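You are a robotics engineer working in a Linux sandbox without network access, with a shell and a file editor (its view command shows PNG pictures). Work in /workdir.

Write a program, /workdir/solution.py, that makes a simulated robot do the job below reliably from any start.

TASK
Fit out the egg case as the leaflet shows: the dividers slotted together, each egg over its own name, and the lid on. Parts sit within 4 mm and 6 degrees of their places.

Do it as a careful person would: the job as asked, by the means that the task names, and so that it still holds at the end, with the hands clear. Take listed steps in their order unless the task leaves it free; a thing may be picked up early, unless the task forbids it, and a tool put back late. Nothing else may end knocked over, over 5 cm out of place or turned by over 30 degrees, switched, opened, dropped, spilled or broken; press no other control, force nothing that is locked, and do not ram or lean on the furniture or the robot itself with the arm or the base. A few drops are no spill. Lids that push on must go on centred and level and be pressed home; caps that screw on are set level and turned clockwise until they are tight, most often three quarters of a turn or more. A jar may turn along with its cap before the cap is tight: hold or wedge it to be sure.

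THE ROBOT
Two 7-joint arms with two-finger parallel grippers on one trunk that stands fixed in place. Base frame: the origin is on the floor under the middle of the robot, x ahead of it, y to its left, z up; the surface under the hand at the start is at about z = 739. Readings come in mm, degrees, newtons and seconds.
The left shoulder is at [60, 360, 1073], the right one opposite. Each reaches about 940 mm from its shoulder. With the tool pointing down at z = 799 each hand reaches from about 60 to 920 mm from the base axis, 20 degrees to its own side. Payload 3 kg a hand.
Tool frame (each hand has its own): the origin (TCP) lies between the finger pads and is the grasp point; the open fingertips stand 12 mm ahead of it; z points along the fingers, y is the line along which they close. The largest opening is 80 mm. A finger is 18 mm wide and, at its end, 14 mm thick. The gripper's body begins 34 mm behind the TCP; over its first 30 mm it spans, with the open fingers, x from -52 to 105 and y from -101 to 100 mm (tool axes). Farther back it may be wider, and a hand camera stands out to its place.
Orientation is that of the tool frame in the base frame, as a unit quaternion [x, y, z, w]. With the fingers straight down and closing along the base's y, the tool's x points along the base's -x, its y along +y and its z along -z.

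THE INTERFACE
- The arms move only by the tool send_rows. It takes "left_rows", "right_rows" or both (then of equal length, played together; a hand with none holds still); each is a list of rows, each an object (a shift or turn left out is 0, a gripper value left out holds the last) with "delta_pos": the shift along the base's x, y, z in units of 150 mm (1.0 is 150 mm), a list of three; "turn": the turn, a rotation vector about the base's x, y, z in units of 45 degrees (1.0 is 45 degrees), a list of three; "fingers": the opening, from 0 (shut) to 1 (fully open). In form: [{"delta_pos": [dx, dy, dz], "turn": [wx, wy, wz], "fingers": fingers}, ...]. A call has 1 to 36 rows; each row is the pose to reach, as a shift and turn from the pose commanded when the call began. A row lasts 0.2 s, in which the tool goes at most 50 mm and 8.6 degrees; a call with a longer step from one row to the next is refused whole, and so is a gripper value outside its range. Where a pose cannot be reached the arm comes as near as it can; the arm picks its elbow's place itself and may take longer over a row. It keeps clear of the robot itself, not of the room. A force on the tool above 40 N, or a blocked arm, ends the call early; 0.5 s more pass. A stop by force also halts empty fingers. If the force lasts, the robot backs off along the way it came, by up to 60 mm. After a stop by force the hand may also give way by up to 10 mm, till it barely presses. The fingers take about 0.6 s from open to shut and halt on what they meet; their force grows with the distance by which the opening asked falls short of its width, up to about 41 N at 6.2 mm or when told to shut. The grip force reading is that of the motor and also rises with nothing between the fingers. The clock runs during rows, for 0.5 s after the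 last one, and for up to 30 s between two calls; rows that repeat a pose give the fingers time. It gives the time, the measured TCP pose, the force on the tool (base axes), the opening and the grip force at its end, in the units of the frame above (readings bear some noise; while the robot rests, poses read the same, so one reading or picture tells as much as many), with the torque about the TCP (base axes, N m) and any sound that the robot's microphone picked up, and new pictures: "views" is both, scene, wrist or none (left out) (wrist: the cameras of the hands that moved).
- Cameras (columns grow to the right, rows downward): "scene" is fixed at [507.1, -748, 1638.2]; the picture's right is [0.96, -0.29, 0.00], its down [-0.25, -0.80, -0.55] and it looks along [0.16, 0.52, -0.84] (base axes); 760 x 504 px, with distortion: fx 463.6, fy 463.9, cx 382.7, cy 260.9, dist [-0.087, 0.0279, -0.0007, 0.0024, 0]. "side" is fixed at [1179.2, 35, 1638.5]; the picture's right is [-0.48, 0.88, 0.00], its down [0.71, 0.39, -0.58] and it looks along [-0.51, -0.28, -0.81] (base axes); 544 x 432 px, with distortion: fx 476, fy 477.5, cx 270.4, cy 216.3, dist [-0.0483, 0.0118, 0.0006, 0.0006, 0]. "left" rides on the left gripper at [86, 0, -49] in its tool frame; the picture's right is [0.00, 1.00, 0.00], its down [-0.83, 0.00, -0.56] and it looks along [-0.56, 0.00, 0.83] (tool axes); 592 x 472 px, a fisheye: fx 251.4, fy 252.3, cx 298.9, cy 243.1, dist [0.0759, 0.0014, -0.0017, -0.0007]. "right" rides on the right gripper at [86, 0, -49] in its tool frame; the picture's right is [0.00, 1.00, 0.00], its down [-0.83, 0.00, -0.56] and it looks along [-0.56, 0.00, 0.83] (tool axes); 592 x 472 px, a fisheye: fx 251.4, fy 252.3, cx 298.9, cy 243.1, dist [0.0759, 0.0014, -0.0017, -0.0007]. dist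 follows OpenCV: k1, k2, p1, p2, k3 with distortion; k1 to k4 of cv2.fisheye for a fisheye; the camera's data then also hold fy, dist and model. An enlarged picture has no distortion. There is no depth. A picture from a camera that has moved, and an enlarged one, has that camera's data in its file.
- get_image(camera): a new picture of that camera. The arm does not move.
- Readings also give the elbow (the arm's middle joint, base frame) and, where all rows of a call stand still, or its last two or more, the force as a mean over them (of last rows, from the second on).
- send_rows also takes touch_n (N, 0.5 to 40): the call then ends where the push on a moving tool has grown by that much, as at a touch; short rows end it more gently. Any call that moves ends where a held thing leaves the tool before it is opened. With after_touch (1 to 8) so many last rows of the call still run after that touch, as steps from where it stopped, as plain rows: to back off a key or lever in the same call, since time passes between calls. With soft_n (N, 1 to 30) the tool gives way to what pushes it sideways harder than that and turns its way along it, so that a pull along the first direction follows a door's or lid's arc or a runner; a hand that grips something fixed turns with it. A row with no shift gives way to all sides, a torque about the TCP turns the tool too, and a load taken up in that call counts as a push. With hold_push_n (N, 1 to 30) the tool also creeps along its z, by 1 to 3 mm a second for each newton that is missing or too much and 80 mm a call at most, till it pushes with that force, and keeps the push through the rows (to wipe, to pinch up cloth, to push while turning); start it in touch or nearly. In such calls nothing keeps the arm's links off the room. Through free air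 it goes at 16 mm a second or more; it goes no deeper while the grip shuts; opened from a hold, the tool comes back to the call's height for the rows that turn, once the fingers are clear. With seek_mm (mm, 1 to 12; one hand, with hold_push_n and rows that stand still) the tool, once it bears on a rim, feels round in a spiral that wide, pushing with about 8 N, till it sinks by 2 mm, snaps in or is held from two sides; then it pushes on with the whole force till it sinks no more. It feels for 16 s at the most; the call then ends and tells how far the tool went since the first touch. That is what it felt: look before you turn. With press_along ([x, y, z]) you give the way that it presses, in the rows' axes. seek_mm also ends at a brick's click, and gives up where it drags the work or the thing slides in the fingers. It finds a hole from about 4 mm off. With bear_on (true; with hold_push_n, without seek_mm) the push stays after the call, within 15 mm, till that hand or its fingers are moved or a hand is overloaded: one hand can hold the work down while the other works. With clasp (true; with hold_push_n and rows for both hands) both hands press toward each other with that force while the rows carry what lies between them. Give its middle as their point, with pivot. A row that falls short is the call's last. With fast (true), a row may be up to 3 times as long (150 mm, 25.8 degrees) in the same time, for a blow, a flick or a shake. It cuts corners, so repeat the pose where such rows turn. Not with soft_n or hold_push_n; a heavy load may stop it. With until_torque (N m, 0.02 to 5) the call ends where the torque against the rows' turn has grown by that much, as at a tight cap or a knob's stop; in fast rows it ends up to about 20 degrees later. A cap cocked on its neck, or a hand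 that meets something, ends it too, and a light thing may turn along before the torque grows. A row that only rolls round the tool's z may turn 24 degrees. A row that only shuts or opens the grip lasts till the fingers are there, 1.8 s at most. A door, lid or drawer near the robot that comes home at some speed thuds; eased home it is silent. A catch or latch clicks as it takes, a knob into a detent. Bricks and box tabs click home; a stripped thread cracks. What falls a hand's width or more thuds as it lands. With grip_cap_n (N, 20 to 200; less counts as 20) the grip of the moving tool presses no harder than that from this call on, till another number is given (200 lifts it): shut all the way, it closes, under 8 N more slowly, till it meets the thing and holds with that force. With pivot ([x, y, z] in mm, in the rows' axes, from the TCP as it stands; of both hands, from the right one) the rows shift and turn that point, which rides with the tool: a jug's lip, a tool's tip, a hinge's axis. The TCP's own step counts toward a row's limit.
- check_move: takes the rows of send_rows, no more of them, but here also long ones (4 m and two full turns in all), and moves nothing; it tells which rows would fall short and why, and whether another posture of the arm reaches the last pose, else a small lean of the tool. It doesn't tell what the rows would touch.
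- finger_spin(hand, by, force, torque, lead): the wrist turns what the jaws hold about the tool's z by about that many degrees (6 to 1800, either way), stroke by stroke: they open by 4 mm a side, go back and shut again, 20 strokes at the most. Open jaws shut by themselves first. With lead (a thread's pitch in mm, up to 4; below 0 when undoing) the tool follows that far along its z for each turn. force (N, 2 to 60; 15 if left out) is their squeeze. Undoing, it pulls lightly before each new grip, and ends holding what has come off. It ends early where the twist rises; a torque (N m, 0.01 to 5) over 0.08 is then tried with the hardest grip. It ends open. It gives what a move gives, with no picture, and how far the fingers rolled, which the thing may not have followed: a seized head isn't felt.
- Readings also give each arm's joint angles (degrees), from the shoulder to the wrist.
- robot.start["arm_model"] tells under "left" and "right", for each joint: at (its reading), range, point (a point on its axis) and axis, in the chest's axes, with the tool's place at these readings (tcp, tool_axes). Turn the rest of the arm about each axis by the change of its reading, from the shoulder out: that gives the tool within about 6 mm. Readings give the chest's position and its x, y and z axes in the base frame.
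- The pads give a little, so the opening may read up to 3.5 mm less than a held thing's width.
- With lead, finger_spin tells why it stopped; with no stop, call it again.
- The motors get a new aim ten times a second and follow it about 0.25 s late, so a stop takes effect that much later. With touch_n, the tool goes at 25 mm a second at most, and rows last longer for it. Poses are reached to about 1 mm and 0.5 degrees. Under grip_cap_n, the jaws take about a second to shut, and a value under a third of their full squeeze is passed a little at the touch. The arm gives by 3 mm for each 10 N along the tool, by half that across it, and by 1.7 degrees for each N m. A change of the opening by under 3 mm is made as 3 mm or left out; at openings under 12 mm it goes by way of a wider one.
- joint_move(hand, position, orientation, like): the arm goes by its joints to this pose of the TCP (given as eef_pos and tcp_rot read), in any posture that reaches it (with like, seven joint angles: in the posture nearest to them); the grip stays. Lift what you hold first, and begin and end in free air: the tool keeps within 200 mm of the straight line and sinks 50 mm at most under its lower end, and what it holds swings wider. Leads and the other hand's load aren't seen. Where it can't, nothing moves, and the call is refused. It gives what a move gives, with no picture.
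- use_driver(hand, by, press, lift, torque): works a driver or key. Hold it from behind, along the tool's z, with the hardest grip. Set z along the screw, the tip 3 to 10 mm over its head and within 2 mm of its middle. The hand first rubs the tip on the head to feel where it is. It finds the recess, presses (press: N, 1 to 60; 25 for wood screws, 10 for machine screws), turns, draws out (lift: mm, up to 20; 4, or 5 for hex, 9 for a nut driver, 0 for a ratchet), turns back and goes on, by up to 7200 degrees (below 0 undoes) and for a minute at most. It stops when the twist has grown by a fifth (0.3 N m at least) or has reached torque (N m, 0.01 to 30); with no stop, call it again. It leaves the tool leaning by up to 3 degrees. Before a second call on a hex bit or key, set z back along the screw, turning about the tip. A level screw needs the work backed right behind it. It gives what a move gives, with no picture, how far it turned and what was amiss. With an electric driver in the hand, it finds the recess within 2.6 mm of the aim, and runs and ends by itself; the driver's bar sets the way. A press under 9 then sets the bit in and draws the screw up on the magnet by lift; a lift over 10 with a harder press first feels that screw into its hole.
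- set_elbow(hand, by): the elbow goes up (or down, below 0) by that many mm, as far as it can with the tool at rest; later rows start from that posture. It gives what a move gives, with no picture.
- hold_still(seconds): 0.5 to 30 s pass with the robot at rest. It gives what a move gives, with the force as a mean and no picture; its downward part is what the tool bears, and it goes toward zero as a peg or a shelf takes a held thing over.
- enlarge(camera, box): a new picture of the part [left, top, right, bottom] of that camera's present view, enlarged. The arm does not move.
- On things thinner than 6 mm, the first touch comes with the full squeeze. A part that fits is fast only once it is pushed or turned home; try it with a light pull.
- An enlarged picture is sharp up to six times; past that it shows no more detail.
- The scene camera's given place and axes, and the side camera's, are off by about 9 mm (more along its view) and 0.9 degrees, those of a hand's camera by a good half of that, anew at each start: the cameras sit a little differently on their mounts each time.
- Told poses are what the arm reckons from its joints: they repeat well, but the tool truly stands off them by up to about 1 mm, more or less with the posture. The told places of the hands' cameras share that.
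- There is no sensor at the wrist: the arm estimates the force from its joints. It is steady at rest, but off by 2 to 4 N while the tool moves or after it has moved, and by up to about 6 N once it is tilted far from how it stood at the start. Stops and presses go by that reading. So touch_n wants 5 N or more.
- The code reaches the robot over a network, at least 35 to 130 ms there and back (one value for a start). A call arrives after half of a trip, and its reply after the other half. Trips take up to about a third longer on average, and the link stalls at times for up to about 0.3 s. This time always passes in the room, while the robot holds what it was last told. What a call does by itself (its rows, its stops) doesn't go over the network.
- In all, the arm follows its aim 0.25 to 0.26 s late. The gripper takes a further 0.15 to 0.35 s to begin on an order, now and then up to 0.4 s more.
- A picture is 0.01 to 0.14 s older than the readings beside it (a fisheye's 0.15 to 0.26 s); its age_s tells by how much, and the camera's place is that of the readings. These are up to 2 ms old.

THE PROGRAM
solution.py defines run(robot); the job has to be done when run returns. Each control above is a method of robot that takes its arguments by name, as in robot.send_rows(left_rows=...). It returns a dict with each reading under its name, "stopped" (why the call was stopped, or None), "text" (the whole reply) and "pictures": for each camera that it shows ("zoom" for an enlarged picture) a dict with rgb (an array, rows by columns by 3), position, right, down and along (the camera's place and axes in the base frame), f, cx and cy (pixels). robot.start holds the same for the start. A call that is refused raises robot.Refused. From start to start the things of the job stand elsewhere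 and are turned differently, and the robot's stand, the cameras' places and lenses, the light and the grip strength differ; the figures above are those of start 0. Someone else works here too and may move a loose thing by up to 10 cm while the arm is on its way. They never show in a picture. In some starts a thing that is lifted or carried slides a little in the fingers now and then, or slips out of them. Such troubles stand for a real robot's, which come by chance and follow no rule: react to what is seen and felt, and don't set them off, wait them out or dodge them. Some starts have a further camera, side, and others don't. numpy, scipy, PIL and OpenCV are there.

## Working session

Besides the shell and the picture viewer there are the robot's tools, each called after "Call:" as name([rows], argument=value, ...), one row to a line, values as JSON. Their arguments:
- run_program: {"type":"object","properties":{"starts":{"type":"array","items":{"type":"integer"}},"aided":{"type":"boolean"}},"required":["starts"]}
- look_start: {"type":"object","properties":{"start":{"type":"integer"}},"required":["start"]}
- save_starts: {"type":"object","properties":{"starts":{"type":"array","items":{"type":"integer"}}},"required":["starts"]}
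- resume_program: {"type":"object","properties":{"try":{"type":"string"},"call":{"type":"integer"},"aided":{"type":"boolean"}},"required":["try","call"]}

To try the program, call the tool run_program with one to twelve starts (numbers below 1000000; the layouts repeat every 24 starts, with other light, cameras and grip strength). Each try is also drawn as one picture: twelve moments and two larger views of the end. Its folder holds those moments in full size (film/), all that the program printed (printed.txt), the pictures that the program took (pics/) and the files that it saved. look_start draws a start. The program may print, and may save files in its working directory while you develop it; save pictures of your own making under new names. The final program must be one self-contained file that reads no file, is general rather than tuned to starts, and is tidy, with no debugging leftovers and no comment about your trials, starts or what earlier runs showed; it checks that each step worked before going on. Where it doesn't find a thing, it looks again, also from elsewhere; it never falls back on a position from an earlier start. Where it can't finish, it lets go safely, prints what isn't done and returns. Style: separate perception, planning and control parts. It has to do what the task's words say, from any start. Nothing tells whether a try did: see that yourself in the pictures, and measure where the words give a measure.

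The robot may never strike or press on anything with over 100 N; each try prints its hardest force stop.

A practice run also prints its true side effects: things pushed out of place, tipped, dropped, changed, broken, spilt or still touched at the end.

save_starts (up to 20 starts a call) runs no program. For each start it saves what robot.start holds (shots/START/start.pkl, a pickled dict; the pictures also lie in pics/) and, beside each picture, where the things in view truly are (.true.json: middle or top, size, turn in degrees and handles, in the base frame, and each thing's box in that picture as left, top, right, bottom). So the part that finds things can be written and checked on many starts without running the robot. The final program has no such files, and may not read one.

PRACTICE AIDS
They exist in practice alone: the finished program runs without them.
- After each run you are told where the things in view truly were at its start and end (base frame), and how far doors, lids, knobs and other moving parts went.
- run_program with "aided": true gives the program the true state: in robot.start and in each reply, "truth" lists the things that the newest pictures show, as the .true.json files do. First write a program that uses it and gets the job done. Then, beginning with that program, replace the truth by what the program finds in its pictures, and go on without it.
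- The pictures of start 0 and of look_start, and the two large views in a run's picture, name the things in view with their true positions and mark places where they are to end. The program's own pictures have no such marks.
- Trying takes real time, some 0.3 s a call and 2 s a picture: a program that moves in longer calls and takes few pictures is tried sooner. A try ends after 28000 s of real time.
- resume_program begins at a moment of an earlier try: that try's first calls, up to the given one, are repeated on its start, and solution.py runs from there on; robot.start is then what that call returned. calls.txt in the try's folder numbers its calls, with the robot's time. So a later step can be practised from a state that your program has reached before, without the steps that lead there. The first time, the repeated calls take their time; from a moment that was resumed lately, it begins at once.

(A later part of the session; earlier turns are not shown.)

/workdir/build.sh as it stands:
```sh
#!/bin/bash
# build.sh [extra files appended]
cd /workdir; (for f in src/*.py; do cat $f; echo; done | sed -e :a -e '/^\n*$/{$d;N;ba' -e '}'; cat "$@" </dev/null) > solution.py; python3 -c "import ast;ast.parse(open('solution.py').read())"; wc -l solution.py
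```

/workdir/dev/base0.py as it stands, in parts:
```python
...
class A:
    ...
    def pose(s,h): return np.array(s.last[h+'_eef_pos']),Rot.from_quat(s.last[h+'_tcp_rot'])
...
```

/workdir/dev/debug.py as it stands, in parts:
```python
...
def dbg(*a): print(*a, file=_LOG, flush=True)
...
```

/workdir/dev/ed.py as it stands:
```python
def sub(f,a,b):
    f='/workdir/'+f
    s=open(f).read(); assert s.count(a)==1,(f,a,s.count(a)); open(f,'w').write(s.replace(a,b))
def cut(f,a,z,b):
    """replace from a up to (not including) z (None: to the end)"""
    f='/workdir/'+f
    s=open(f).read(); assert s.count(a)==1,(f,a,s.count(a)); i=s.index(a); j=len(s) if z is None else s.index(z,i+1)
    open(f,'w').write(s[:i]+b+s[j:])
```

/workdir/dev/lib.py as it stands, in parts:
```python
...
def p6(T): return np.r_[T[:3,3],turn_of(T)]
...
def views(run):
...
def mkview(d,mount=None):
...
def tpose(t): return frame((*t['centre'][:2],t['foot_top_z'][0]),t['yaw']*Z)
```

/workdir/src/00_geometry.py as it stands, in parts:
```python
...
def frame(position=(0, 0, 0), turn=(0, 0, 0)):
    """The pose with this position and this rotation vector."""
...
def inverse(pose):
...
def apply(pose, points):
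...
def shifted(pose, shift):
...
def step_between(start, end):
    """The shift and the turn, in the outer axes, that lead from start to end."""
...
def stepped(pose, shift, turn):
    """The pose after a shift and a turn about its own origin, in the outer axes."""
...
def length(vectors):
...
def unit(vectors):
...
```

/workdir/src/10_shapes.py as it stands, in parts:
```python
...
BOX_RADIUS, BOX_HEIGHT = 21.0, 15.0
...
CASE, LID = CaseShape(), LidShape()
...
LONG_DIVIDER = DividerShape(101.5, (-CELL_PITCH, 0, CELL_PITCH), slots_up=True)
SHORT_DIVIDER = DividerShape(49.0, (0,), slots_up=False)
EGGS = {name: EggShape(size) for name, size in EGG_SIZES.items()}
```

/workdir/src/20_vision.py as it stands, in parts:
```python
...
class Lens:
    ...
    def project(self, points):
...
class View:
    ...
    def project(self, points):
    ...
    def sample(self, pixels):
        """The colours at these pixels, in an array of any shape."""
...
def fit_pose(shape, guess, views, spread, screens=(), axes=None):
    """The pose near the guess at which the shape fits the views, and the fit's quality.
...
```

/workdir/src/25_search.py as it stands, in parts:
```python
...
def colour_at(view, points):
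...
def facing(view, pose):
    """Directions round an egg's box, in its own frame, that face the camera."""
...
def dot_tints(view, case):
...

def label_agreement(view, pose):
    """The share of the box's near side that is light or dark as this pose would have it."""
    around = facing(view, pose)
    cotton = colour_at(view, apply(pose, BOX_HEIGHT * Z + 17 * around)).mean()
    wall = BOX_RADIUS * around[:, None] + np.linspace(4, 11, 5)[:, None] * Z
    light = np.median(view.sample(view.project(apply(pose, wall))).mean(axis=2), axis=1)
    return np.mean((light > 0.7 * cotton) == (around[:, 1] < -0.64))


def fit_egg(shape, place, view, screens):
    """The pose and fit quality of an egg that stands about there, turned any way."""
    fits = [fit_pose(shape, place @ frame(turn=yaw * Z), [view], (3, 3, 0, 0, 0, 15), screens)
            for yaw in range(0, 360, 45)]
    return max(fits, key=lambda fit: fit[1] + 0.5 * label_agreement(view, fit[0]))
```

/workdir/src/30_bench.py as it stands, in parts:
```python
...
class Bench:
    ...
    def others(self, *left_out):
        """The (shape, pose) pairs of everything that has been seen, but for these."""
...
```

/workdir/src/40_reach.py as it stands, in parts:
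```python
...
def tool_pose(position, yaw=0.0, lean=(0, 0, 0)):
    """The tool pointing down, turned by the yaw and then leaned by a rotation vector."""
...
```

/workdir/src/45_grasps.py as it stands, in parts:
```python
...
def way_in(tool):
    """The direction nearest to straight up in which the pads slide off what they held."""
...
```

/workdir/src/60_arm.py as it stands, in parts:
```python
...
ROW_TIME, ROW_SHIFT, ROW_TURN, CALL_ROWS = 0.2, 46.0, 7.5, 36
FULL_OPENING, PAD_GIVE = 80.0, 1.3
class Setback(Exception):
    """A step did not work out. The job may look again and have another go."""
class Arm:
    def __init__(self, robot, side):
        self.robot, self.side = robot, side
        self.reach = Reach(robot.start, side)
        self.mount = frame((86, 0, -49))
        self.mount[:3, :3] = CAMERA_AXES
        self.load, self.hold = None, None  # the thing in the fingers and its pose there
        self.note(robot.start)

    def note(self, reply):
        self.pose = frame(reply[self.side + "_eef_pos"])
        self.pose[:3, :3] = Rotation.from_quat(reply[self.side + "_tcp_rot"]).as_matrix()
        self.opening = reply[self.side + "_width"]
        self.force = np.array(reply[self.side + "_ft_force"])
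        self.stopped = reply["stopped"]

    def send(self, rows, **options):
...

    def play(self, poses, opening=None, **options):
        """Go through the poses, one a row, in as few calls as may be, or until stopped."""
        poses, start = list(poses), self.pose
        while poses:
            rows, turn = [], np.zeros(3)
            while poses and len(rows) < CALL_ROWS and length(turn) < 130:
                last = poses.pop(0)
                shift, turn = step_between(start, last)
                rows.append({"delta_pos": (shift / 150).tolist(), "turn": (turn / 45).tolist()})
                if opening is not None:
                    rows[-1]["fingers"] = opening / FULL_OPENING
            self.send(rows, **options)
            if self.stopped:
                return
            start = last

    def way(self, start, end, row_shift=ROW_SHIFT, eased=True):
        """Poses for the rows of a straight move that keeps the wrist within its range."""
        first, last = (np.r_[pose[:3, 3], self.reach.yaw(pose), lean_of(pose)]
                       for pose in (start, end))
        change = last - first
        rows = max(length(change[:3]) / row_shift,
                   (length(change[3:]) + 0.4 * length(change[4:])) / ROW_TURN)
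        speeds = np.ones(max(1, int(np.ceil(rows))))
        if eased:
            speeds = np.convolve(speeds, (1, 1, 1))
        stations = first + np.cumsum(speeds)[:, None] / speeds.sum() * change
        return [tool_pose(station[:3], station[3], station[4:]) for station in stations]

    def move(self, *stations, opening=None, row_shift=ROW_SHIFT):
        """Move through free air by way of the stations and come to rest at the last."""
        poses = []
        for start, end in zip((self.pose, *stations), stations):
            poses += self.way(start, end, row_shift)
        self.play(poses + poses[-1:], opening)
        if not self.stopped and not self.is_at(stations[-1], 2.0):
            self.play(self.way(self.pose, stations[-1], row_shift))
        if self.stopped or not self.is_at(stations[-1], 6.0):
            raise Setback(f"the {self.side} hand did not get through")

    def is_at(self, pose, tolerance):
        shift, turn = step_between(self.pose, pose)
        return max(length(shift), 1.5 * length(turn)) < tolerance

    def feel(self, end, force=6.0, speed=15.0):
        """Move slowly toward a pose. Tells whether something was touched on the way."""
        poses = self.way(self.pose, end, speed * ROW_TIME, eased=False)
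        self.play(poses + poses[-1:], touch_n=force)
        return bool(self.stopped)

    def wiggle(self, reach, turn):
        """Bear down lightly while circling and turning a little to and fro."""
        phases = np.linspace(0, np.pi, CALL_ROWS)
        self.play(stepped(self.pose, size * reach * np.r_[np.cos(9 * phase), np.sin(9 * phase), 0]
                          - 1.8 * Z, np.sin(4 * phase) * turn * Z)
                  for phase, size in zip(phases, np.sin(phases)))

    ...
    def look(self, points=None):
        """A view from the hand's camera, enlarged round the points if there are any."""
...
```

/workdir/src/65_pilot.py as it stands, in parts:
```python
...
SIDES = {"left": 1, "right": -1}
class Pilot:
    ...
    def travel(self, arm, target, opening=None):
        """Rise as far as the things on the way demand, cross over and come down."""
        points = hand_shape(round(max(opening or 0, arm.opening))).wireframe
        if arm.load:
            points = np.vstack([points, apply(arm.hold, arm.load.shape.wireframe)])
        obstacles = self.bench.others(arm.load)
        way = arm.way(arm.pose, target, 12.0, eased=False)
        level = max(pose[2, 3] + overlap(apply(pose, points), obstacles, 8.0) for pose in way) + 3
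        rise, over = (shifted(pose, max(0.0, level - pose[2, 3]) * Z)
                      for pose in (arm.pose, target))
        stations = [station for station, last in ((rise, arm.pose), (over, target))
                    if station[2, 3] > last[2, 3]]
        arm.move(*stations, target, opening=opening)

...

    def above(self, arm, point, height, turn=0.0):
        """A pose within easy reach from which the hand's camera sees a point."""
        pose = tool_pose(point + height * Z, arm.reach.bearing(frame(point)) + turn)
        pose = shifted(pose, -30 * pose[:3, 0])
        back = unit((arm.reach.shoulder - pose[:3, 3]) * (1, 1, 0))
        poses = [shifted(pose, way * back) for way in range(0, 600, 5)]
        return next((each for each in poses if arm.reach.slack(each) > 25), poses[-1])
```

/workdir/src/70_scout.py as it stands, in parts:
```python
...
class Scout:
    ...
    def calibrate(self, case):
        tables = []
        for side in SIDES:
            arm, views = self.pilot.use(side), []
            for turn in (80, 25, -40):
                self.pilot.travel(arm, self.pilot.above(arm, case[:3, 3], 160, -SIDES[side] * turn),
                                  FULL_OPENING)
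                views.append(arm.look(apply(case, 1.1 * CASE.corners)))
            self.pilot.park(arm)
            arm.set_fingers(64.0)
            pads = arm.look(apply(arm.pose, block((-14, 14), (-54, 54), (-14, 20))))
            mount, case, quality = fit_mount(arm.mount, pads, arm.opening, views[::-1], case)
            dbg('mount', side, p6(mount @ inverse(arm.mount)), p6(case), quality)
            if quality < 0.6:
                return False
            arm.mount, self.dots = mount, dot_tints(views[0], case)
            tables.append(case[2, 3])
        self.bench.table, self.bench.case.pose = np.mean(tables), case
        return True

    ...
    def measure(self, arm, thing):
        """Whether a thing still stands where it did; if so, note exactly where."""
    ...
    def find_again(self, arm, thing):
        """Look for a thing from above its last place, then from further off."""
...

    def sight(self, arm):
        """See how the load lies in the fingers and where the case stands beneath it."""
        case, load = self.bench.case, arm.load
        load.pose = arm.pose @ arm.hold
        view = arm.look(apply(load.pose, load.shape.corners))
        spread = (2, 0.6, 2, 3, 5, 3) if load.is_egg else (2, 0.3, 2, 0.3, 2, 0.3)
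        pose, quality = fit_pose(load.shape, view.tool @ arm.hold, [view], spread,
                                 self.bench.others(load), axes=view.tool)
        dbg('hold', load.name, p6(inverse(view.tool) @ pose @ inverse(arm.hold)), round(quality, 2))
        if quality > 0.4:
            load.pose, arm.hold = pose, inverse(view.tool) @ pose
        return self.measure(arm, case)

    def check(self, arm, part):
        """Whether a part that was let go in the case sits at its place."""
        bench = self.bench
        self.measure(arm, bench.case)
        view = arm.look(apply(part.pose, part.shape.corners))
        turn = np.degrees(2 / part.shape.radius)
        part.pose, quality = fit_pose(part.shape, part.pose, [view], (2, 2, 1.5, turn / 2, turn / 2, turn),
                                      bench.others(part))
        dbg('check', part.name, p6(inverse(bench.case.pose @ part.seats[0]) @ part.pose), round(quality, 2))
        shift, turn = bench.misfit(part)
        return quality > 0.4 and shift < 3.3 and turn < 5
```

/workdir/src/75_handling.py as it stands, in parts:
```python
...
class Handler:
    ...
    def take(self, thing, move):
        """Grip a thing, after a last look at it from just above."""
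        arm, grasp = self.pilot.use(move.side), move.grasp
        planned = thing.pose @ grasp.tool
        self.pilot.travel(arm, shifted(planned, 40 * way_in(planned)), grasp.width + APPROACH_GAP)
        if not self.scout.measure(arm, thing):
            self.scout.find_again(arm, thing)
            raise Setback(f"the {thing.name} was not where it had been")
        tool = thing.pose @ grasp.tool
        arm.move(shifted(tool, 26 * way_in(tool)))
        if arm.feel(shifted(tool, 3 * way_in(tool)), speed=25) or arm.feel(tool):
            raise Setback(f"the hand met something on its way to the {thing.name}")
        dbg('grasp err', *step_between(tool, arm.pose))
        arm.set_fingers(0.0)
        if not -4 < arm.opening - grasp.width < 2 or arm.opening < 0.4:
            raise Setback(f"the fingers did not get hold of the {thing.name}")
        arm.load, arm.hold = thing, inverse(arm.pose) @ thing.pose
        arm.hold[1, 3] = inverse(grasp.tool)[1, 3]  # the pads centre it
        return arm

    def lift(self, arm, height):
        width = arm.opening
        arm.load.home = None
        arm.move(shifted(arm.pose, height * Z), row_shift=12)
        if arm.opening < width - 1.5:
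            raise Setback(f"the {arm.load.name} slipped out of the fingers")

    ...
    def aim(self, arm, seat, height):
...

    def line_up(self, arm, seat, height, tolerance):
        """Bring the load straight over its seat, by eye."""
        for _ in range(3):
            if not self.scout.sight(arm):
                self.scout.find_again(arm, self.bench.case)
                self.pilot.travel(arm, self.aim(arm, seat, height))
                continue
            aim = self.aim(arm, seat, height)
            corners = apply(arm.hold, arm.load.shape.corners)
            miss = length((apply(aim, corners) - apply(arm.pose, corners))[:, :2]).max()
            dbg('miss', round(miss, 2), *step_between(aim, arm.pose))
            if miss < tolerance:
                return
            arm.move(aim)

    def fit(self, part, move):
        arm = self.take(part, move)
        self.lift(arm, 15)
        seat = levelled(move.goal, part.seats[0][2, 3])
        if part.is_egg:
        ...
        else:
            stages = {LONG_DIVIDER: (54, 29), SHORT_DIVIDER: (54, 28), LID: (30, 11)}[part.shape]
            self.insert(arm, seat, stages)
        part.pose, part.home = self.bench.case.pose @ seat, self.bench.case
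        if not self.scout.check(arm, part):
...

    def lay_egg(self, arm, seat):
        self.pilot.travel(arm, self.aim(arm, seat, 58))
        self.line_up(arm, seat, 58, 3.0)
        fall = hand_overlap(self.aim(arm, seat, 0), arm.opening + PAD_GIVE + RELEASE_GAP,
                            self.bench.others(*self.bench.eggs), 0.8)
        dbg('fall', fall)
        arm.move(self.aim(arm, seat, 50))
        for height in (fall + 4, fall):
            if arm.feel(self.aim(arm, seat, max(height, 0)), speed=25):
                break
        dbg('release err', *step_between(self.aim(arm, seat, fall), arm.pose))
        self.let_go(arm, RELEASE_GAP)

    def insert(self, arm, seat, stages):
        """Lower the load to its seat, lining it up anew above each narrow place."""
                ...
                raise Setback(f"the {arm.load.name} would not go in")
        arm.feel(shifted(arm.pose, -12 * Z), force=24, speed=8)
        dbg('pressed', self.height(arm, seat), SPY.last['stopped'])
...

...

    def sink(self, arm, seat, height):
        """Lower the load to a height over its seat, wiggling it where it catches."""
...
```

```bash
cd /workdir; cat > dev/lg.sh <<'E'
#!/bin/bash
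# lg.sh run : log without routine calls
grep -v -E "^#[0-9]+ (enlarge|get_image)" /workdir/runs/$1/log.txt | sed -E 's/ q \[[^]]*\]//; s/stopped in row ([0-9]+) \([a-z]+ hand\): the force on the tool/STOP\1/; s/ +/ /g' | cut -c1-${2:-150}
E
chmod +x dev/lg.sh; dev/lg.sh 009_start5 260 | grep -v "^#" | sed -n '6,200p'
```

```text
egg? [646.78 373.7 747.53 0. 0. -84.48] 0.66 [-0.35 0.17 0.13]
egg? [620.15 255.41 747.53 0. 0. 143.83] 0.55 [ 0.09 -0.04 -0.25]
egg? [735.78 140.95 747.53 0. 0. 41.14] 0.63 [-0.41 0.03 0.2 ]
egg? [ 718.67 223.13 747.53 -0. -0. -149.63] 0.46 [-0.13 0.12 -0.1 ]
egg? [647.8 143.22 747.53 0. 0. -51.16] 0.55 [0.21 0.17 0.02]
egg? [830.52 261.19 747.53 0. 0. -40.79] 0.59 [ 0.24 -0.27 -0.33]
egg? [823.88 379.93 747.53 -0. -0. -97.4 ] 0.78 [-0.08 -0.07 -0.01]
egg? [811.04 135.19 747.53 0. 0. 106.26] 0.62 [0.1 0.12 0.13]
egg thrush egg [735.71 140.97 747.53 0. 0. 70.28] 0.74 [ 0.14 0.08 -0.01]
egg dove egg [810.91 135.21 747.53 0. 0. 61.1 ] 0.67 [0.09 0.08 0.02]
egg plover egg [620.2 255.44 747.53 -0. -0. -90.68] 0.81 [0.18 0.24 0.29]
egg rook egg [ 719.08 223.14 747.53 -0. -0. -109.74] 0.73 [0.21 0.18 0.13]
egg kestrel egg [830.7 261.26 747.53 0. 0. -55.73] 0.84 [0.13 0.17 0.15]
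egg grebe egg [647.81 143.24 747.53 0. 0. -88.72] 0.82 [0.16 0.16 0.12]
egg nightjar egg [823.89 379.93 747.53 -0. -0. -97.41] 0.78 [0.12 0.1 0.03]
egg starling egg [646.78 373.73 747.53 0. 0. -69.29] 0.86 [0.23 0.1 0.04]
leaflet [1040.9 69.11 747.53 -0. -0. -103.57] 0.65
== step at call 38
== shift right [647.9 -32.6 747.53 0. 0. -84.36]
inspect case [ 3.44 0.32 -1.45 0. 0. 0.3 ] 0.8
grasp err [-0.47 0.34 -0.13] [ 0.32 0.07 -0.12]
inspect case [ 0.32 -0.2 -1.27 0. 0. 0.28] 0.79
== step at call 49
== fit long divider right [ 26. 0. 20. 0. -0. 180.]
inspect long divider [ 2.29 -2.09 -1.28 0. 0. 0.18] 0.77
grasp err [0.13 0.07 0.07] [ 0.35 0.31 -0.16]
hold long divider [-0.12 -0.16 -0.36 -0.23 0.14 -0.29] 0.71
inspect case [ 0.14 -0.36 -0.16 0. 0. -0.07] 0.86
miss 0.8 [0.32 0.52 0.36] [-0.31 0.31 0.16]
hold long divider [-0.25 0.14 1.03 -0.02 -0.44 0.06] 0.69
inspect case [-0.03 0.09 -0.17 0. 0. 0. ] 0.87
miss 0.89 [ 0.07 0.72 -0.67] [ 0.31 -0.09 0.12]
hold long divider [ 0.23 -0.17 -1.03 -0.1 0.44 -0.06] 0.71
inspect case [ 0.07 0.18 -0.21 0. 0. -0.01] 0.85
miss 1.19 [-0.32 -0.85 0.26] [-0.14 -0.05 0.19]
sunk False 28.96 [0.28 0.35 0. ] [-0.1 -0.02 0.21]
hold long divider [ 0.15 0. -0.08 -0.1 -0. -0.02] 0.78
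inspect case [ 0.15 0.14 -0.23 0. 0. -0.01] 0.81
miss 0.57 [0.14 0.33 0.04] [-0.13 0.04 0.22]
sunk True 0.34 [0.54 0.43 0. ] [-0.19 -0.01 0.24]
pressed 0.13914886733505227 STOP9 changed by as much as was asked; the commanded pose now lies on the row's line, as far along as the tool got
inspect case [ 0.02 -0.07 -0.12 0. 0. 0.03] 0.83
check long divider [ 0.07 0.35 -0.59 -0.42 -0.16 0.11] 0.87
== step at call 75
== fit middle short divider right [ 13.5 0. 20. 0. -0. 180. ]
inspect middle short divider [ 2.04 -1.86 0.1 0. 0. 0.13] 0.92
grasp err [-0.11 0.26 0.37] [-0.28 0.2 0.21]
hold middle short divider [ 0.15 -0.22 -0.02 -0.13 -0.48 -0.54] 0.78
inspect case [-1. 0.44 -0.12 0. 0. -0.23] 0.88
miss 1.64 [-0.64 -1.12 0.32] [-0.07 -0.4 0.63]
hold middle short divider [ 0.18 -0.05 -0.13 -0.13 0.07 -0.08] 0.81
inspect case [-0.11 0.01 -0.2 0. 0. 0.02] 0.88
miss 0.77 [-0.31 0.31 0.15] [0.32 0.36 0.18]
hold middle short divider [ 0.04 -0.02 -0.03 -0.09 0.01 -0.02] 0.8
inspect case [-0.14 0.01 -0.14 0. 0. 0.01] 0.87
miss 0.41 [-0.15 -0.25 0.08] [ 0.14 -0.27 0.19]
sunk False 27.58 [ 0.25 -0.35 0. ] [ 0.08 -0.06 -0.21]
hold middle short divider [ 0.34 -0.02 -0.19 -0.04 -0.02 -0.01] 0.94
inspect case [-0.32 -0.04 0.05 0. 0. -0.08] 0.83
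miss 0.8 [-0.02 -0.73 -0.23] [ 0.06 0.02 -0.06]
hold middle short divider [ 0.18 -0.02 -0.11 -0.04 0.05 -0.01] 0.94
inspect case [-0.1 0.17 0.05 0. 0. 0. ] 0.83
miss 0.64 [-0.55 0.22 -0.02] [ 0.09 0.06 -0.05]
hold middle short divider [ 0.09 -0.01 -0.07 -0.03 0.01 -0.04] 0.93
inspect case [-0.93 0.03 0.07 0. 0. -0.1 ] 0.79
miss 1.28 [-0.07 -1.04 0.25] [-0.1 0.01 0.31]
sunk True 12.25 [0.43 0.06 0. ] [-0.15 -0.02 0.04]
WIGGLE
sunk True 12.25 [0.33 0.46 0. ] [-0.04 -0.02 0.04]
WIGGLE
sunk True 0.65 [ 0.53 -0.44 0. ] [-0.05 0.21 -0.19]
pressed 0.4539163396054846 STOP8 changed by as much as was asked; the commanded pose now lies on the row's line, as far along as the tool got
inspect case [ 0.45 1.58 -0.13 0. 0. 0.4 ] 0.88
check middle short divider [ -0.1 0.15 0.27 0.04 0.01 179.34] 0.98
== step at call 111
== fit left short divider right [ 13.5 0. 20. 0. -0. 180. ]
inspect left short divider [ 2.39 -2.34 0.03 0. 0. 0.22] 0.91
grasp err [-0.27 0.71 -0.03] [-0.07 -0.09 -0.14]
hold left short divider [-0.18 -0.09 -0.09 -0.06 -0. -0.27] 0.8
inspect case [ 0.42 0.43 -0.63 0. 0. 0.08] 0.85
miss 1.03 [0.21 0.88 0.49] [ 0. -0.04 0.12]
hold left short divider [ 0.06 -0.02 -0.04 -0.05 0.04 -0.03] 0.79
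inspect case [-0.03 0.37 -0.78 0. 0. -0.01] 0.84
miss 0.63 [-0.02 -0.52 0.13] [0.05 0. 0.16]
hold left short divider [ 0.01 -0. -0.01 -0.04 0. -0. ] 0.8
inspect case [-0.27 -0.11 -0.78 0. 0. 0. ] 0.84
miss 0.68 [-0.39 0.32 0.14] [0.1 0.01 0.17]
sunk True 44.74 [-0.89 -0.58 0. ] [-0. -0.04 -0.48]
WIGGLE
sunk False 28.54 [-0.29 -0.18 0. ] [ 0.1 0.2 -0.02]
hold left short divider [ 0.78 -0.04 -0.51 -0.04 -2.96 0.01] 0.91
inspect case [-0.31 0.1 -0.51 0. 0. -0.26] 0.82
miss 1.73 [-1.33 -0.69 1.08] [ 0.37 -2.72 0.23]
hold left short divider [ 0.19 -0.02 -0.07 -0.02 0.1 0.01] 0.88
inspect case [ 0.02 0.46 -0.38 0. 0. -0.19] 0.81
miss 1.33 [-0.84 0.49 0.97] [-0.09 -0.23 0.44]
hold left short divider [ 0.11 -0.02 -0.05 -0. 0.02 -0.1 ] 0.88
inspect case [-0.24 0.66 -0.24 0. 0. -0.34] 0.81
miss 1.79 [-0.68 -1.44 -0.87] [ 0.33 -0.03 0.3 ]
sunk True 22.03 [-0.08 -0.44 0. ] [ 0.08 -0. 0.16]
WIGGLE
sunk True 0.93 [ 0.22 -0.04 0. ] [-0.15 -0.36 -0.18]
pressed 0.527326413376386 STOP9 changed by as much as was asked; the commanded pose now lies on the row's line, as far along as the tool got
inspect case [-0.1 1.14 -1.42 0. 0. -0.33] 0.83
check left short divider [ 0.28 0.39 0.62 0.13 -0.04 -179.84] 0.98
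== step at call 148
== fit right short divider right [ 13.5 0. 20. 0. -0. 180. ]
inspect right short divider [ 2.34 -2.59 0.27 0. 0. 0.27] 0.9
grasp err [ 0.61 -0.08 -0.43] [-0.25 0.04 0.16]
hold right short divider [-0.16 -0.2 0.02 -0.14 -0.05 -0.53] 0.8
inspect case [ 0.06 -0.83 0.4 0. 0. 0.04] 0.79
miss 1.43 [ 1.02 0.59 -0.32] [0.08 0.11 0.4 ]
hold right short divider [ 0.1 -0.03 -0.08 -0.14 0.05 -0.05] 0.79
inspect case [ 0.1 -0.16 0.33 0. 0. 0. ] 0.81
miss 0.35 [-0.23 0.16 0.46] [ 0.37 -0.27 -0.05]
sunk False 28.06 [ 0.37 -0.34 0. ] [-0.3 0.11 -0.12]
hold right short divider [ 0.2 -0.01 -0.11 -0.06 0.04 -0.04] 0.91
inspect case [-0.52 -0.11 0.45 0. 0. -0.03] 0.79
miss 1.03 [ 0.35 -0.88 0.17] [-0.22 0.06 0.03]
hold right short divider [ 0.23 -0.04 -0.17 -0.04 0. 0.01] 0.94
inspect case [0.09 0.08 0.47 0. 0. 0. ] 0.8
miss 0.42 [-0.26 0.15 -0.06] [0.27 0.25 0.01]
sunk True 0.44 [-0.16 -0.45 0. ] [-0.2 0.05 -0.06]
pressed 0.3428201548887273 STOP9 changed by as much as was asked; the commanded pose now lies on the row's line, as far along as the tool got
inspect case [0.4 0.1 0.33 0. 0. 0.02] 0.8
check right short divider [ 0.23 0.29 0.56 -0.16 -0. 179.95] 0.97
== step at call 173
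== fit dove egg left [ 0. 1.07 30.55 -11.77 -11.77 -89.44]
inspect dove egg [ 0.27 0.12 0.45 0. 0. -8.31] 0.66
grasp err [0.11 0.36 0.23] [-0.19 0.28 0.01]
SETBACK the fingers did not get hold of the dove egg
```

```bash
cd /workdir && R=runs/009_start5; grep -E "^mount" $R/log.txt; tail -12 $R/log.txt | cut -c1-200; python3 dev/mont.py pics/a.png 4 390 0 $R/v0033.jpg $R/v0038.jpg $R/v0035.jpg $R/v0176.jpg $R/v0016.jpg $R/v0018.jpg $R/v0020.jpg $R/v0023.jpg
```

```text
mount left [ 3.91 -2.81 -2.43 -0.68  0.27 -0.63] [782.02 -34.95 747.95   0.     0.   -66.37] 0.8368957403286584
mount right [ 1.83 -7.72  6.54 -0.37  0.19 -0.36] [781.38 -34.   747.1    0.     0.   -66.02] 0.8094871683090619
#174 276.4 r 17  [449.4, -479.6, 1002.7] F [1.0, -0.4, -0.3] w 10.4 q [5, -20, -23, 149, -10, 49, -9] 
#175 280.0 l 15  [810.0, 135.4, 818.1] F [-1.7, 0.6, 0.3] w 39.5 q [14, 54, 2, 77, 2, 33, -15] 
#176 enlarge {'camera': 'left', 'box': [253, 191, 352, 294]}
inspect dove egg [ 0.27  0.12  0.45  0.    0.   -8.31] 0.66
#177 281.8 l 5  [810.3, 136.3, 804.0] F [-2.4, -0.7, 1.0] w 39.5 q [11, 56, 5, 76, 2, 33, -24] 
#178 283.6 l 6 {'touch_n': 6.0} [810.1, 136.5, 781.3] F [-1.0, -0.4, 0.6] w 39.5 q [11, 59, 5, 74, 2, 32, -24] 
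#179 284.8 l 3 {'touch_n': 6.0} [810.2, 136.5, 778.3] F [-1.9, -0.6, 1.0] w 39.5 q [11, 59, 5, 74, 2, 32, -24] 
grasp err [0.11 0.36 0.23] [-0.19  0.28  0.01]
#180 285.9 l 1  [810.2, 136.5, 778.3] F [-2.1, -0.6, -0.3] w 26.9 q [12, 59, 5, 74, 2, 33, -24] 
SETBACK the fingers did not get hold of the dove egg
#181 get_image {'camera': 'left'}
#182 get_image {'camera': 'right'}
```

View /workdir/pics/a.png

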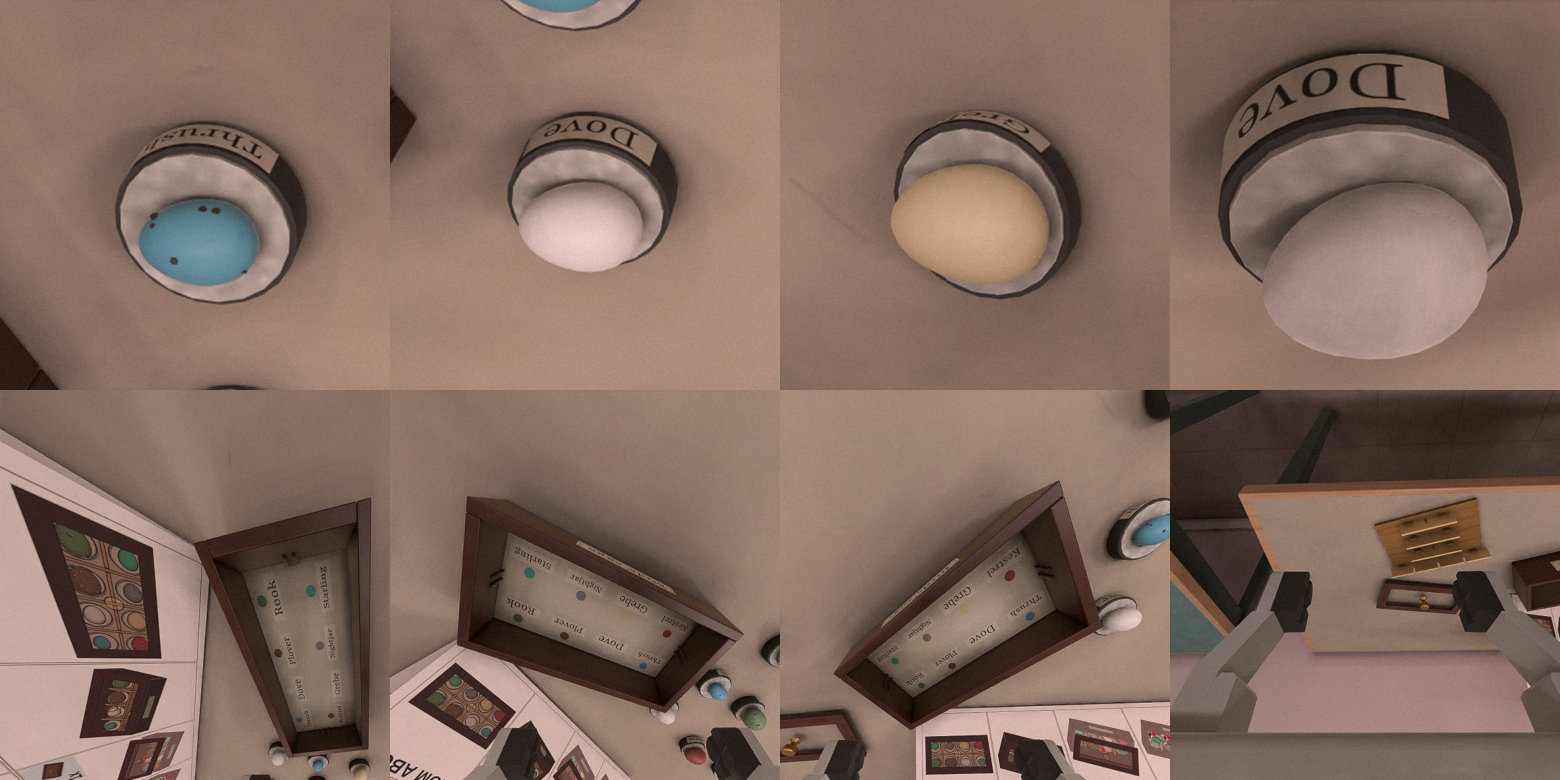

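```bash
cd /workdir/dev && python3 - <<'E'
from ed import *
cut('src/25_search.py','def label_agreement','def fit_egg','''def label_agreement(view, pose):
    """The share of the box's near side that is light or dark as this pose would have it."""
    around = facing(view, pose)
    cotton = colour_at(view, apply(pose, BOX_HEIGHT * Z + 17 * around)).mean()
    wall = BOX_RADIUS * around[:, None] + np.arange(4, 18)[:, None] * Z
    light = view.sample(view.project(apply(pose, wall))).mean(axis=2)
    black, label = np.median(light.min(axis=1)), np.percentile(light[:, :8], 70, axis=1)
    return np.mean((label > black + 0.3 * (cotton - black)) == (around[:, 1] < -0.64))


''')
cut('src/60_arm.py','''        self.note(robot.start)
''','    def note','''        self.note(robot.start)
        self.aim = self.pose.copy()        # the pose last commanded

''')
cut('src/60_arm.py','    def play(','    def way(','''    def play(self, poses, opening=None, **options):
        """Go through the poses, one a row, in as few calls as may be, or until stopped."""
        poses = list(poses)
        while poses:
            rows, turn = [], np.zeros(3)
            while poses and len(rows) < CALL_ROWS and length(turn) < 130:
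                last = poses.pop(0)
                shift, turn = step_between(self.aim, last)
                rows.append({"delta_pos": (shift / 150).tolist(), "turn": (turn / 45).tolist()})
                if opening is not None:
                    rows[-1]["fingers"] = opening / FULL_OPENING
            self.send(rows, **options)
            self.aim = self.pose.copy() if self.stopped else last
            if self.stopped:
                return
            dbg('   off', *step_between(last, self.pose))

''')
cut('src/60_arm.py','    def move(','    def is_at(','''    def move(self, *stations, opening=None, row_shift=ROW_SHIFT):
        """Move through free air by way of the stations and come to rest at the last."""
        poses = []
        for start, end in zip((self.aim, *stations), stations):
            poses += self.way(start, end, row_shift)
        self.play(poses + poses[-1:], opening)
        if not self.stopped and not self.is_at(stations[-1], 2.5):
            self.aim = self.pose.copy()
            self.play(self.way(self.aim, stations[-1], row_shift))
        if self.stopped or not self.is_at(stations[-1], 6.0):
            raise Setback(f"the {self.side} hand did not get through")

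''')
cut('src/60_arm.py','    def feel(','    def wiggle(','''    def feel(self, end, force=6.0, speed=15.0):
        """Move slowly toward a pose. Tells whether something was touched on the way."""
        ahead = unit(end[:3, 3] - self.aim[:3, 3])
        poses = self.way(self.aim, end, speed * ROW_TIME, eased=False)
        self.play(poses + poses[-1:], touch_n=force)
        if self.stopped:
            self.aim = shifted(end, ahead * (ahead @ (self.pose - end)[:3, 3]))
        return bool(self.stopped)

''')
sub('src/60_arm.py','stepped(self.pose, size','stepped(self.aim, size')
sub('src/65_pilot.py','turn=0.0):','turn=0.0, standoff=30.0):')
sub('src/65_pilot.py','-30 * pose[:3, 0])','standoff * pose[:3, 0])')
E
grep -n "above(" ../src/*.py; python3 -c "
from lib import *
print(tool_pose((0,0,0),0)[:3,0])"
```

```text
../src/65_pilot.py:41:    def above(self, arm, point, height, turn=0.0, standoff=30.0):
../src/70_scout.py:55:                self.pilot.travel(arm, self.pilot.above(arm, case[:3, 3], 160, -SIDES[side] * turn),
../src/70_scout.py:154:        self.pilot.travel(arm, self.pilot.above(arm, thing.pose[:3, 3], 190),
[-1.  0. -0.]
```

```bash
cd /workdir/dev && python3 - <<'E'
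from ed import *
sub('src/65_pilot.py','standoff=30.0','standoff=-30.0')
sub('src/65_pilot.py','way = arm.way(arm.pose, target','way = arm.way(arm.aim, target')
sub('src/65_pilot.py','for pose in (arm.pose, target))','for pose in (arm.aim, target))')
sub('src/65_pilot.py','((rise, arm.pose), (over','((rise, arm.aim), (over')
sub('src/70_scout.py','''                self.pilot.travel(arm, self.pilot.above(arm, case[:3, 3], 160, -SIDES[side] * turn),
                                  FULL_OPENING)
''','''                lookout = self.pilot.above(arm, case[:3, 3], 165, -SIDES[side] * turn, standoff)
                self.pilot.travel(arm, lookout, FULL_OPENING)
''')
sub('src/70_scout.py','for turn in (80, 25, -40):','for turn, standoff in ((75, 100), (15, -30), (-45, 100)):')
sub('src/70_scout.py','dot_tints(views[0], case)','dot_tints(views[0], case)')
cut('src/70_scout.py','    def sight(','    def check(','''    def watch_load(self, arm):
        """Whether the load is seen in the fingers; if so, note how it lies there."""
        load = arm.load
        view = arm.look(apply(arm.pose @ arm.hold, load.shape.corners))
        firm = np.array((0.5, 0.3, 0.5, 0, 0.5, 0.8) if load.is_divider else (1, 0.6, 1, 1, 1, 2))
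        fits = [fit_pose(load.shape, view.tool @ arm.hold, [view], firm + slide,
                         self.bench.others(load), axes=view.tool)
                for slide in (0, np.array((3, 0, 3, 0, 5, 0)))]
        dbg('hold', load.name, *(f'{p6(inverse(view.tool) @ pose @ inverse(arm.hold))} {quality:.2f}' for pose, quality in fits))
        pose, quality = fits[int(fits[1][1] > fits[0][1] + 0.04)]
        if quality > 0.4:
            arm.hold = inverse(view.tool) @ pose
        load.pose = arm.pose @ arm.hold
        return quality > 0.4

''')
cut('src/75_handling.py','    def line_up(','    def fit(','''    def line_up(self, arm, seat, height):
        """Bring the load straight over its seat, by eye."""
        for _ in range(4):
            self.pilot.travel(arm, self.aim(arm, seat, height))
            if not self.scout.watch_load(arm):
                raise Setback(f"the {arm.load.name} is not seen in the fingers")
            if not self.scout.measure(arm, self.bench.case):
                self.scout.find_again(arm, self.bench.case)
            elif arm.is_at(self.aim(arm, seat, height), 4.0):
                dbg('miss', *step_between(self.aim(arm, seat, height), arm.pose))
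                return arm.move(self.aim(arm, seat, height - 3))
        raise Setback(f"the {arm.load.name} could not be lined up")

''')
sub('src/75_handling.py','''            stages = {LONG_DIVIDER: (54, 29), SHORT_DIVIDER: (54, 28), LID: (30, 11)}[part.shape]
            self.insert(arm, seat, stages)
''','''            self.insert(arm, seat, 56 if part.is_divider else 30)
''')
sub('src/75_handling.py','''        self.pilot.travel(arm, self.aim(arm, seat, 58))
        self.line_up(arm, seat, 58, 3.0)
''','''        self.line_up(arm, seat, 58)
''')
sub('src/75_handling.py','''        arm.move(self.aim(arm, seat, 50))
''','')
cut('src/75_handling.py','    def insert(','        arm.feel(shifted(arm.pose, -12','''    def insert(self, arm, seat, height):
        """Lower the load to its seat and press it home."""
        for _ in range(3):
            self.line_up(arm, seat, height)
            if self.sink(arm, seat):
                break
            arm.move(self.aim(arm, seat, height), row_shift=8)
        else:
            raise Setback(f"the {arm.load.name} would not go in")
''')
cut('src/75_handling.py','    def sink(',None,'''    def sink(self, arm, seat):
        """Lower the load onto its seat, wiggling it wherever it catches."""
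        caught_at, reach = np.inf, 0.0
        while reach < 2.5:
            touched = arm.feel(self.aim(arm, seat, -6), speed=12)
            height = self.height(arm, seat)
            dbg('sunk', touched, round(height, 2), *step_between(self.aim(arm, seat, height), arm.pose))
            if height < 2.0:
                return True
            caught_at, reach = height, 1.3 if height < caught_at - 4 else reach + 0.7
            if reach < 2.5:
                dbg('WIGGLE')
                arm.wiggle(reach, np.degrees(0.6 * reach / arm.load.shape.radius))
        return False
''')
s=open('/workdir/src/75_handling.py').read()
s=s.replace('shifted(arm.pose,','shifted(arm.aim,')
s=s.replace('''        if arm.feel(shifted(tool, 3 * way_in(tool)), speed=25) or arm.feel(tool):''','''        if arm.feel(tool, speed=25):''')
s=s.replace('''        for height in (fall + 4, fall):
            if arm.feel(self.aim(arm, seat, max(height, 0)), speed=25):
                break
''','''        arm.feel(self.aim(arm, seat, max(fall, 0)), speed=20)
''')
open('/workdir/src/75_handling.py','w').write(s)
E
cat > t9.py <<'E'
from lib import *
for run in ('008_start5','009_start5'):
  V={d['n']:d for d in views(run)}
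  for n,name in ((33,'thrush'),(38,'dove'),(35,'grebe'),(31,'starling'),(176,'dove')):
    if n==176 and run[2]=='8': continue
    d=V[n]; v=mkview(d); t=[t for t in d['truth'] if name in t['name']][0]
    T=tpose(t); T[2,3]=d['state']['table']
    p,q=fit_egg(EGGS[name],T@frame(turn=20*Z),v,[])
    print(name,t['yaw'],p6(p),round(q,2),label_agreement(v,p),label_agreement(v,p@frame(turn=180*Z)))
E
python3 t9.py
```

```text
thrush -90.0 [735.12 140.87 747.49  -0.    -0.   -90.44] 0.86 0.9444444444444444 0.4444444444444444
dove -95.0 [810.32 134.81 747.49  -0.    -0.   -94.94] 0.79 0.9444444444444444 0.3333333333333333
grebe -89.0 [647.15 143.39 747.49   0.     0.   -88.87] 0.82 1.0 0.5555555555555556
starling -69.0 [647.07 374.21 747.49   0.     0.   -69.45] 0.87 1.0 0.42105263157894735
thrush -90.0 [735.73 141.43 747.53  -0.    -0.   -90.26] 0.86 0.9444444444444444 0.4444444444444444
dove -95.0 [811.01 135.64 747.53  -0.    -0.   -94.77] 0.79 0.9444444444444444 0.3333333333333333
grebe -89.0 [647.76 143.67 747.53   0.     0.   -88.71] 0.82 1.0 0.5263157894736842
starling -69.0 [646.73 374.32 747.53   0.     0.   -69.28] 0.86 1.0 0.42105263157894735
dove -95.0 [811.44 135.33 747.53  -0.    -0.   -94.85] 0.73 0.9473684210526315 0.3684210526315789
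```

```bash
cd /workdir && ./build.sh dev/debug.py
```

```text
1750 solution.py
```

Call:
run_program(starts=[5,0], aided=true)

```text
start 5: the program ran to its end; ended at 253 s after 144 calls; force stops 0; side effects: eg grebe is still touched; picture: runs/010_start5/film.png
truly, at the start (base frame, mm): egg case middle [782.0, -35.0, 776.0], turned -66.0 degrees; long divider middle [748.0, -335.0, 768.0], turned -70.0 degrees; short divider middle [636.0, -377.0, 768.0], turned -70.0 degrees; short divider middle [673.0, -363.0, 768.0], turned -70.0 degrees; short divider middle [711.0, -349.0, 768.0], turned -70.0 degrees; boxed thrush egg middle [735.0, 142.0, 763.0], turned -90.0 degrees; boxed dove egg middle [810.0, 136.0, 765.0], turned -95.0 degrees; boxed plover egg middle [620.0, 256.0, 768.0], turned -91.0 degrees; boxed rook egg middle [719.0, 224.0, 767.0], turned -110.0 degrees; boxed kestrel egg middle [830.0, 261.0, 767.0], turned -56.0 degrees; boxed grebe egg middle [647.0, 144.0, 767.0], turned -89.0 degrees; boxed nightjar egg middle [824.0, 380.0, 765.0], turned -97.0 degrees; boxed starling egg middle [647.0, 374.0, 765.0], turned -69.0 degrees; glazed lid middle [910.0, -340.0, 765.0], turned -98.0 degrees; divider rack middle [692.0, -356.0, 756.0], turned -70.0 degrees
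truly, at the end (base frame, mm): egg case middle [642.0, -35.0, 776.0], turned -94.0 degrees; long divider middle [643.0, -35.0, 768.0], turned -94.0 degrees; short divider middle [639.0, -87.0, 768.0], turned 176.0 degrees; short divider middle [646.0, 17.0, 768.0], turned 177.0 degrees; short divider middle [643.0, -36.0, 768.0], turned 176.0 degrees; boxed thrush egg middle [735.0, 142.0, 763.0], turned -90.0 degrees; boxed dove egg middle [810.0, 136.0, 765.0], turned -95.0 degrees; boxed plover egg middle [620.0, 256.0, 768.0], turned -91.0 degrees; boxed rook egg middle [719.0, 224.0, 767.0], turned -110.0 degrees; boxed kestrel egg middle [830.0, 261.0, 767.0], turned -56.0 degrees; boxed grebe egg middle [647.0, 144.0, 767.0], turned -89.0 degrees; boxed nightjar egg middle [824.0, 380.0, 765.0], turned -97.0 degrees; boxed starling egg middle [647.0, 374.0, 765.0], turned -69.0 degrees; glazed lid middle [910.0, -340.0, 765.0], turned -98.0 degrees; divider rack middle [694.0, -355.0, 756.0], turned -70.0 degrees; egg case leaflet middle [1040.0, 70.0, 881.0], turned -103.0 degrees
the dove egg was not where it had been
the fingers did not get hold of the dove egg
real 265

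start 0: the program ran to its end; ended at 261 s after 153 calls; force stops 0; side effects: none; picture: runs/010_start0/film.png
truly, at the start (base frame, mm): egg case middle [763.0, -199.0, 767.0], turned -118.0 degrees; long divider middle [626.0, -509.0, 759.0], turned -108.0 degrees; short divider middle [512.0, -473.0, 759.0], turned -108.0 degrees; short divider middle [550.0, -485.0, 759.0], turned -108.0 degrees; short divider middle [588.0, -497.0, 759.0], turned -108.0 degrees; boxed thrush egg middle [758.0, -32.0, 755.0], turned -99.0 degrees; boxed dove egg middle [859.0, -45.0, 756.0], turned -113.0 degrees; boxed plover egg middle [691.0, 60.0, 760.0], turned -90.0 degrees; boxed rook egg middle [795.0, 46.0, 759.0], turned -97.0 degrees; boxed kestrel egg middle [874.0, 54.0, 759.0], turned -109.0 degrees; boxed grebe egg middle [667.0, -51.0, 758.0], turned -110.0 degrees; boxed nightjar egg middle [811.0, 133.0, 757.0], turned -84.0 degrees; boxed starling egg middle [693.0, 154.0, 756.0], turned -116.0 degrees; glazed lid middle [749.0, -464.0, 756.0], turned -101.0 degrees; divider rack middle [569.0, -491.0, 748.0], turned -108.0 degrees
truly, at the end (base frame, mm): egg case middle [767.0, -200.0, 767.0], turned -118.0 degrees; long divider middle [767.0, -200.0, 759.0], turned -118.0 degrees; short divider middle [743.0, -246.0, 759.0], turned 151.0 degrees; short divider middle [792.0, -154.0, 759.0], turned 152.0 degrees; short divider middle [767.0, -200.0, 759.0], turned 152.0 degrees; boxed thrush egg middle [758.0, -32.0, 755.0], turned -99.0 degrees; boxed dove egg middle [859.0, -45.0, 756.0], turned -113.0 degrees; boxed plover egg middle [691.0, 60.0, 760.0], turned -90.0 degrees; boxed rook egg middle [795.0, 46.0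, 759.0], turned -97.0 degrees; boxed kestrel egg middle [874.0, 54.0, 759.0], turned -109.0 degrees; boxed grebe egg middle [667.0, -51.0, 758.0], turned -110.0 degrees; boxed nightjar egg middle [811.0, 133.0, 757.0], turned -84.0 degrees; boxed starling egg middle [693.0, 154.0, 756.0], turned -116.0 degrees; glazed lid middle [749.0, -464.0, 756.0], turned -101.0 degrees; divider rack middle [573.0, -492.0, 748.0], turned -108.0 degrees; egg case leaflet middle [1036.0, -341.0, 872.0], turned -92.0 degrees
no hand can bring the dove egg to its place
real 304
```

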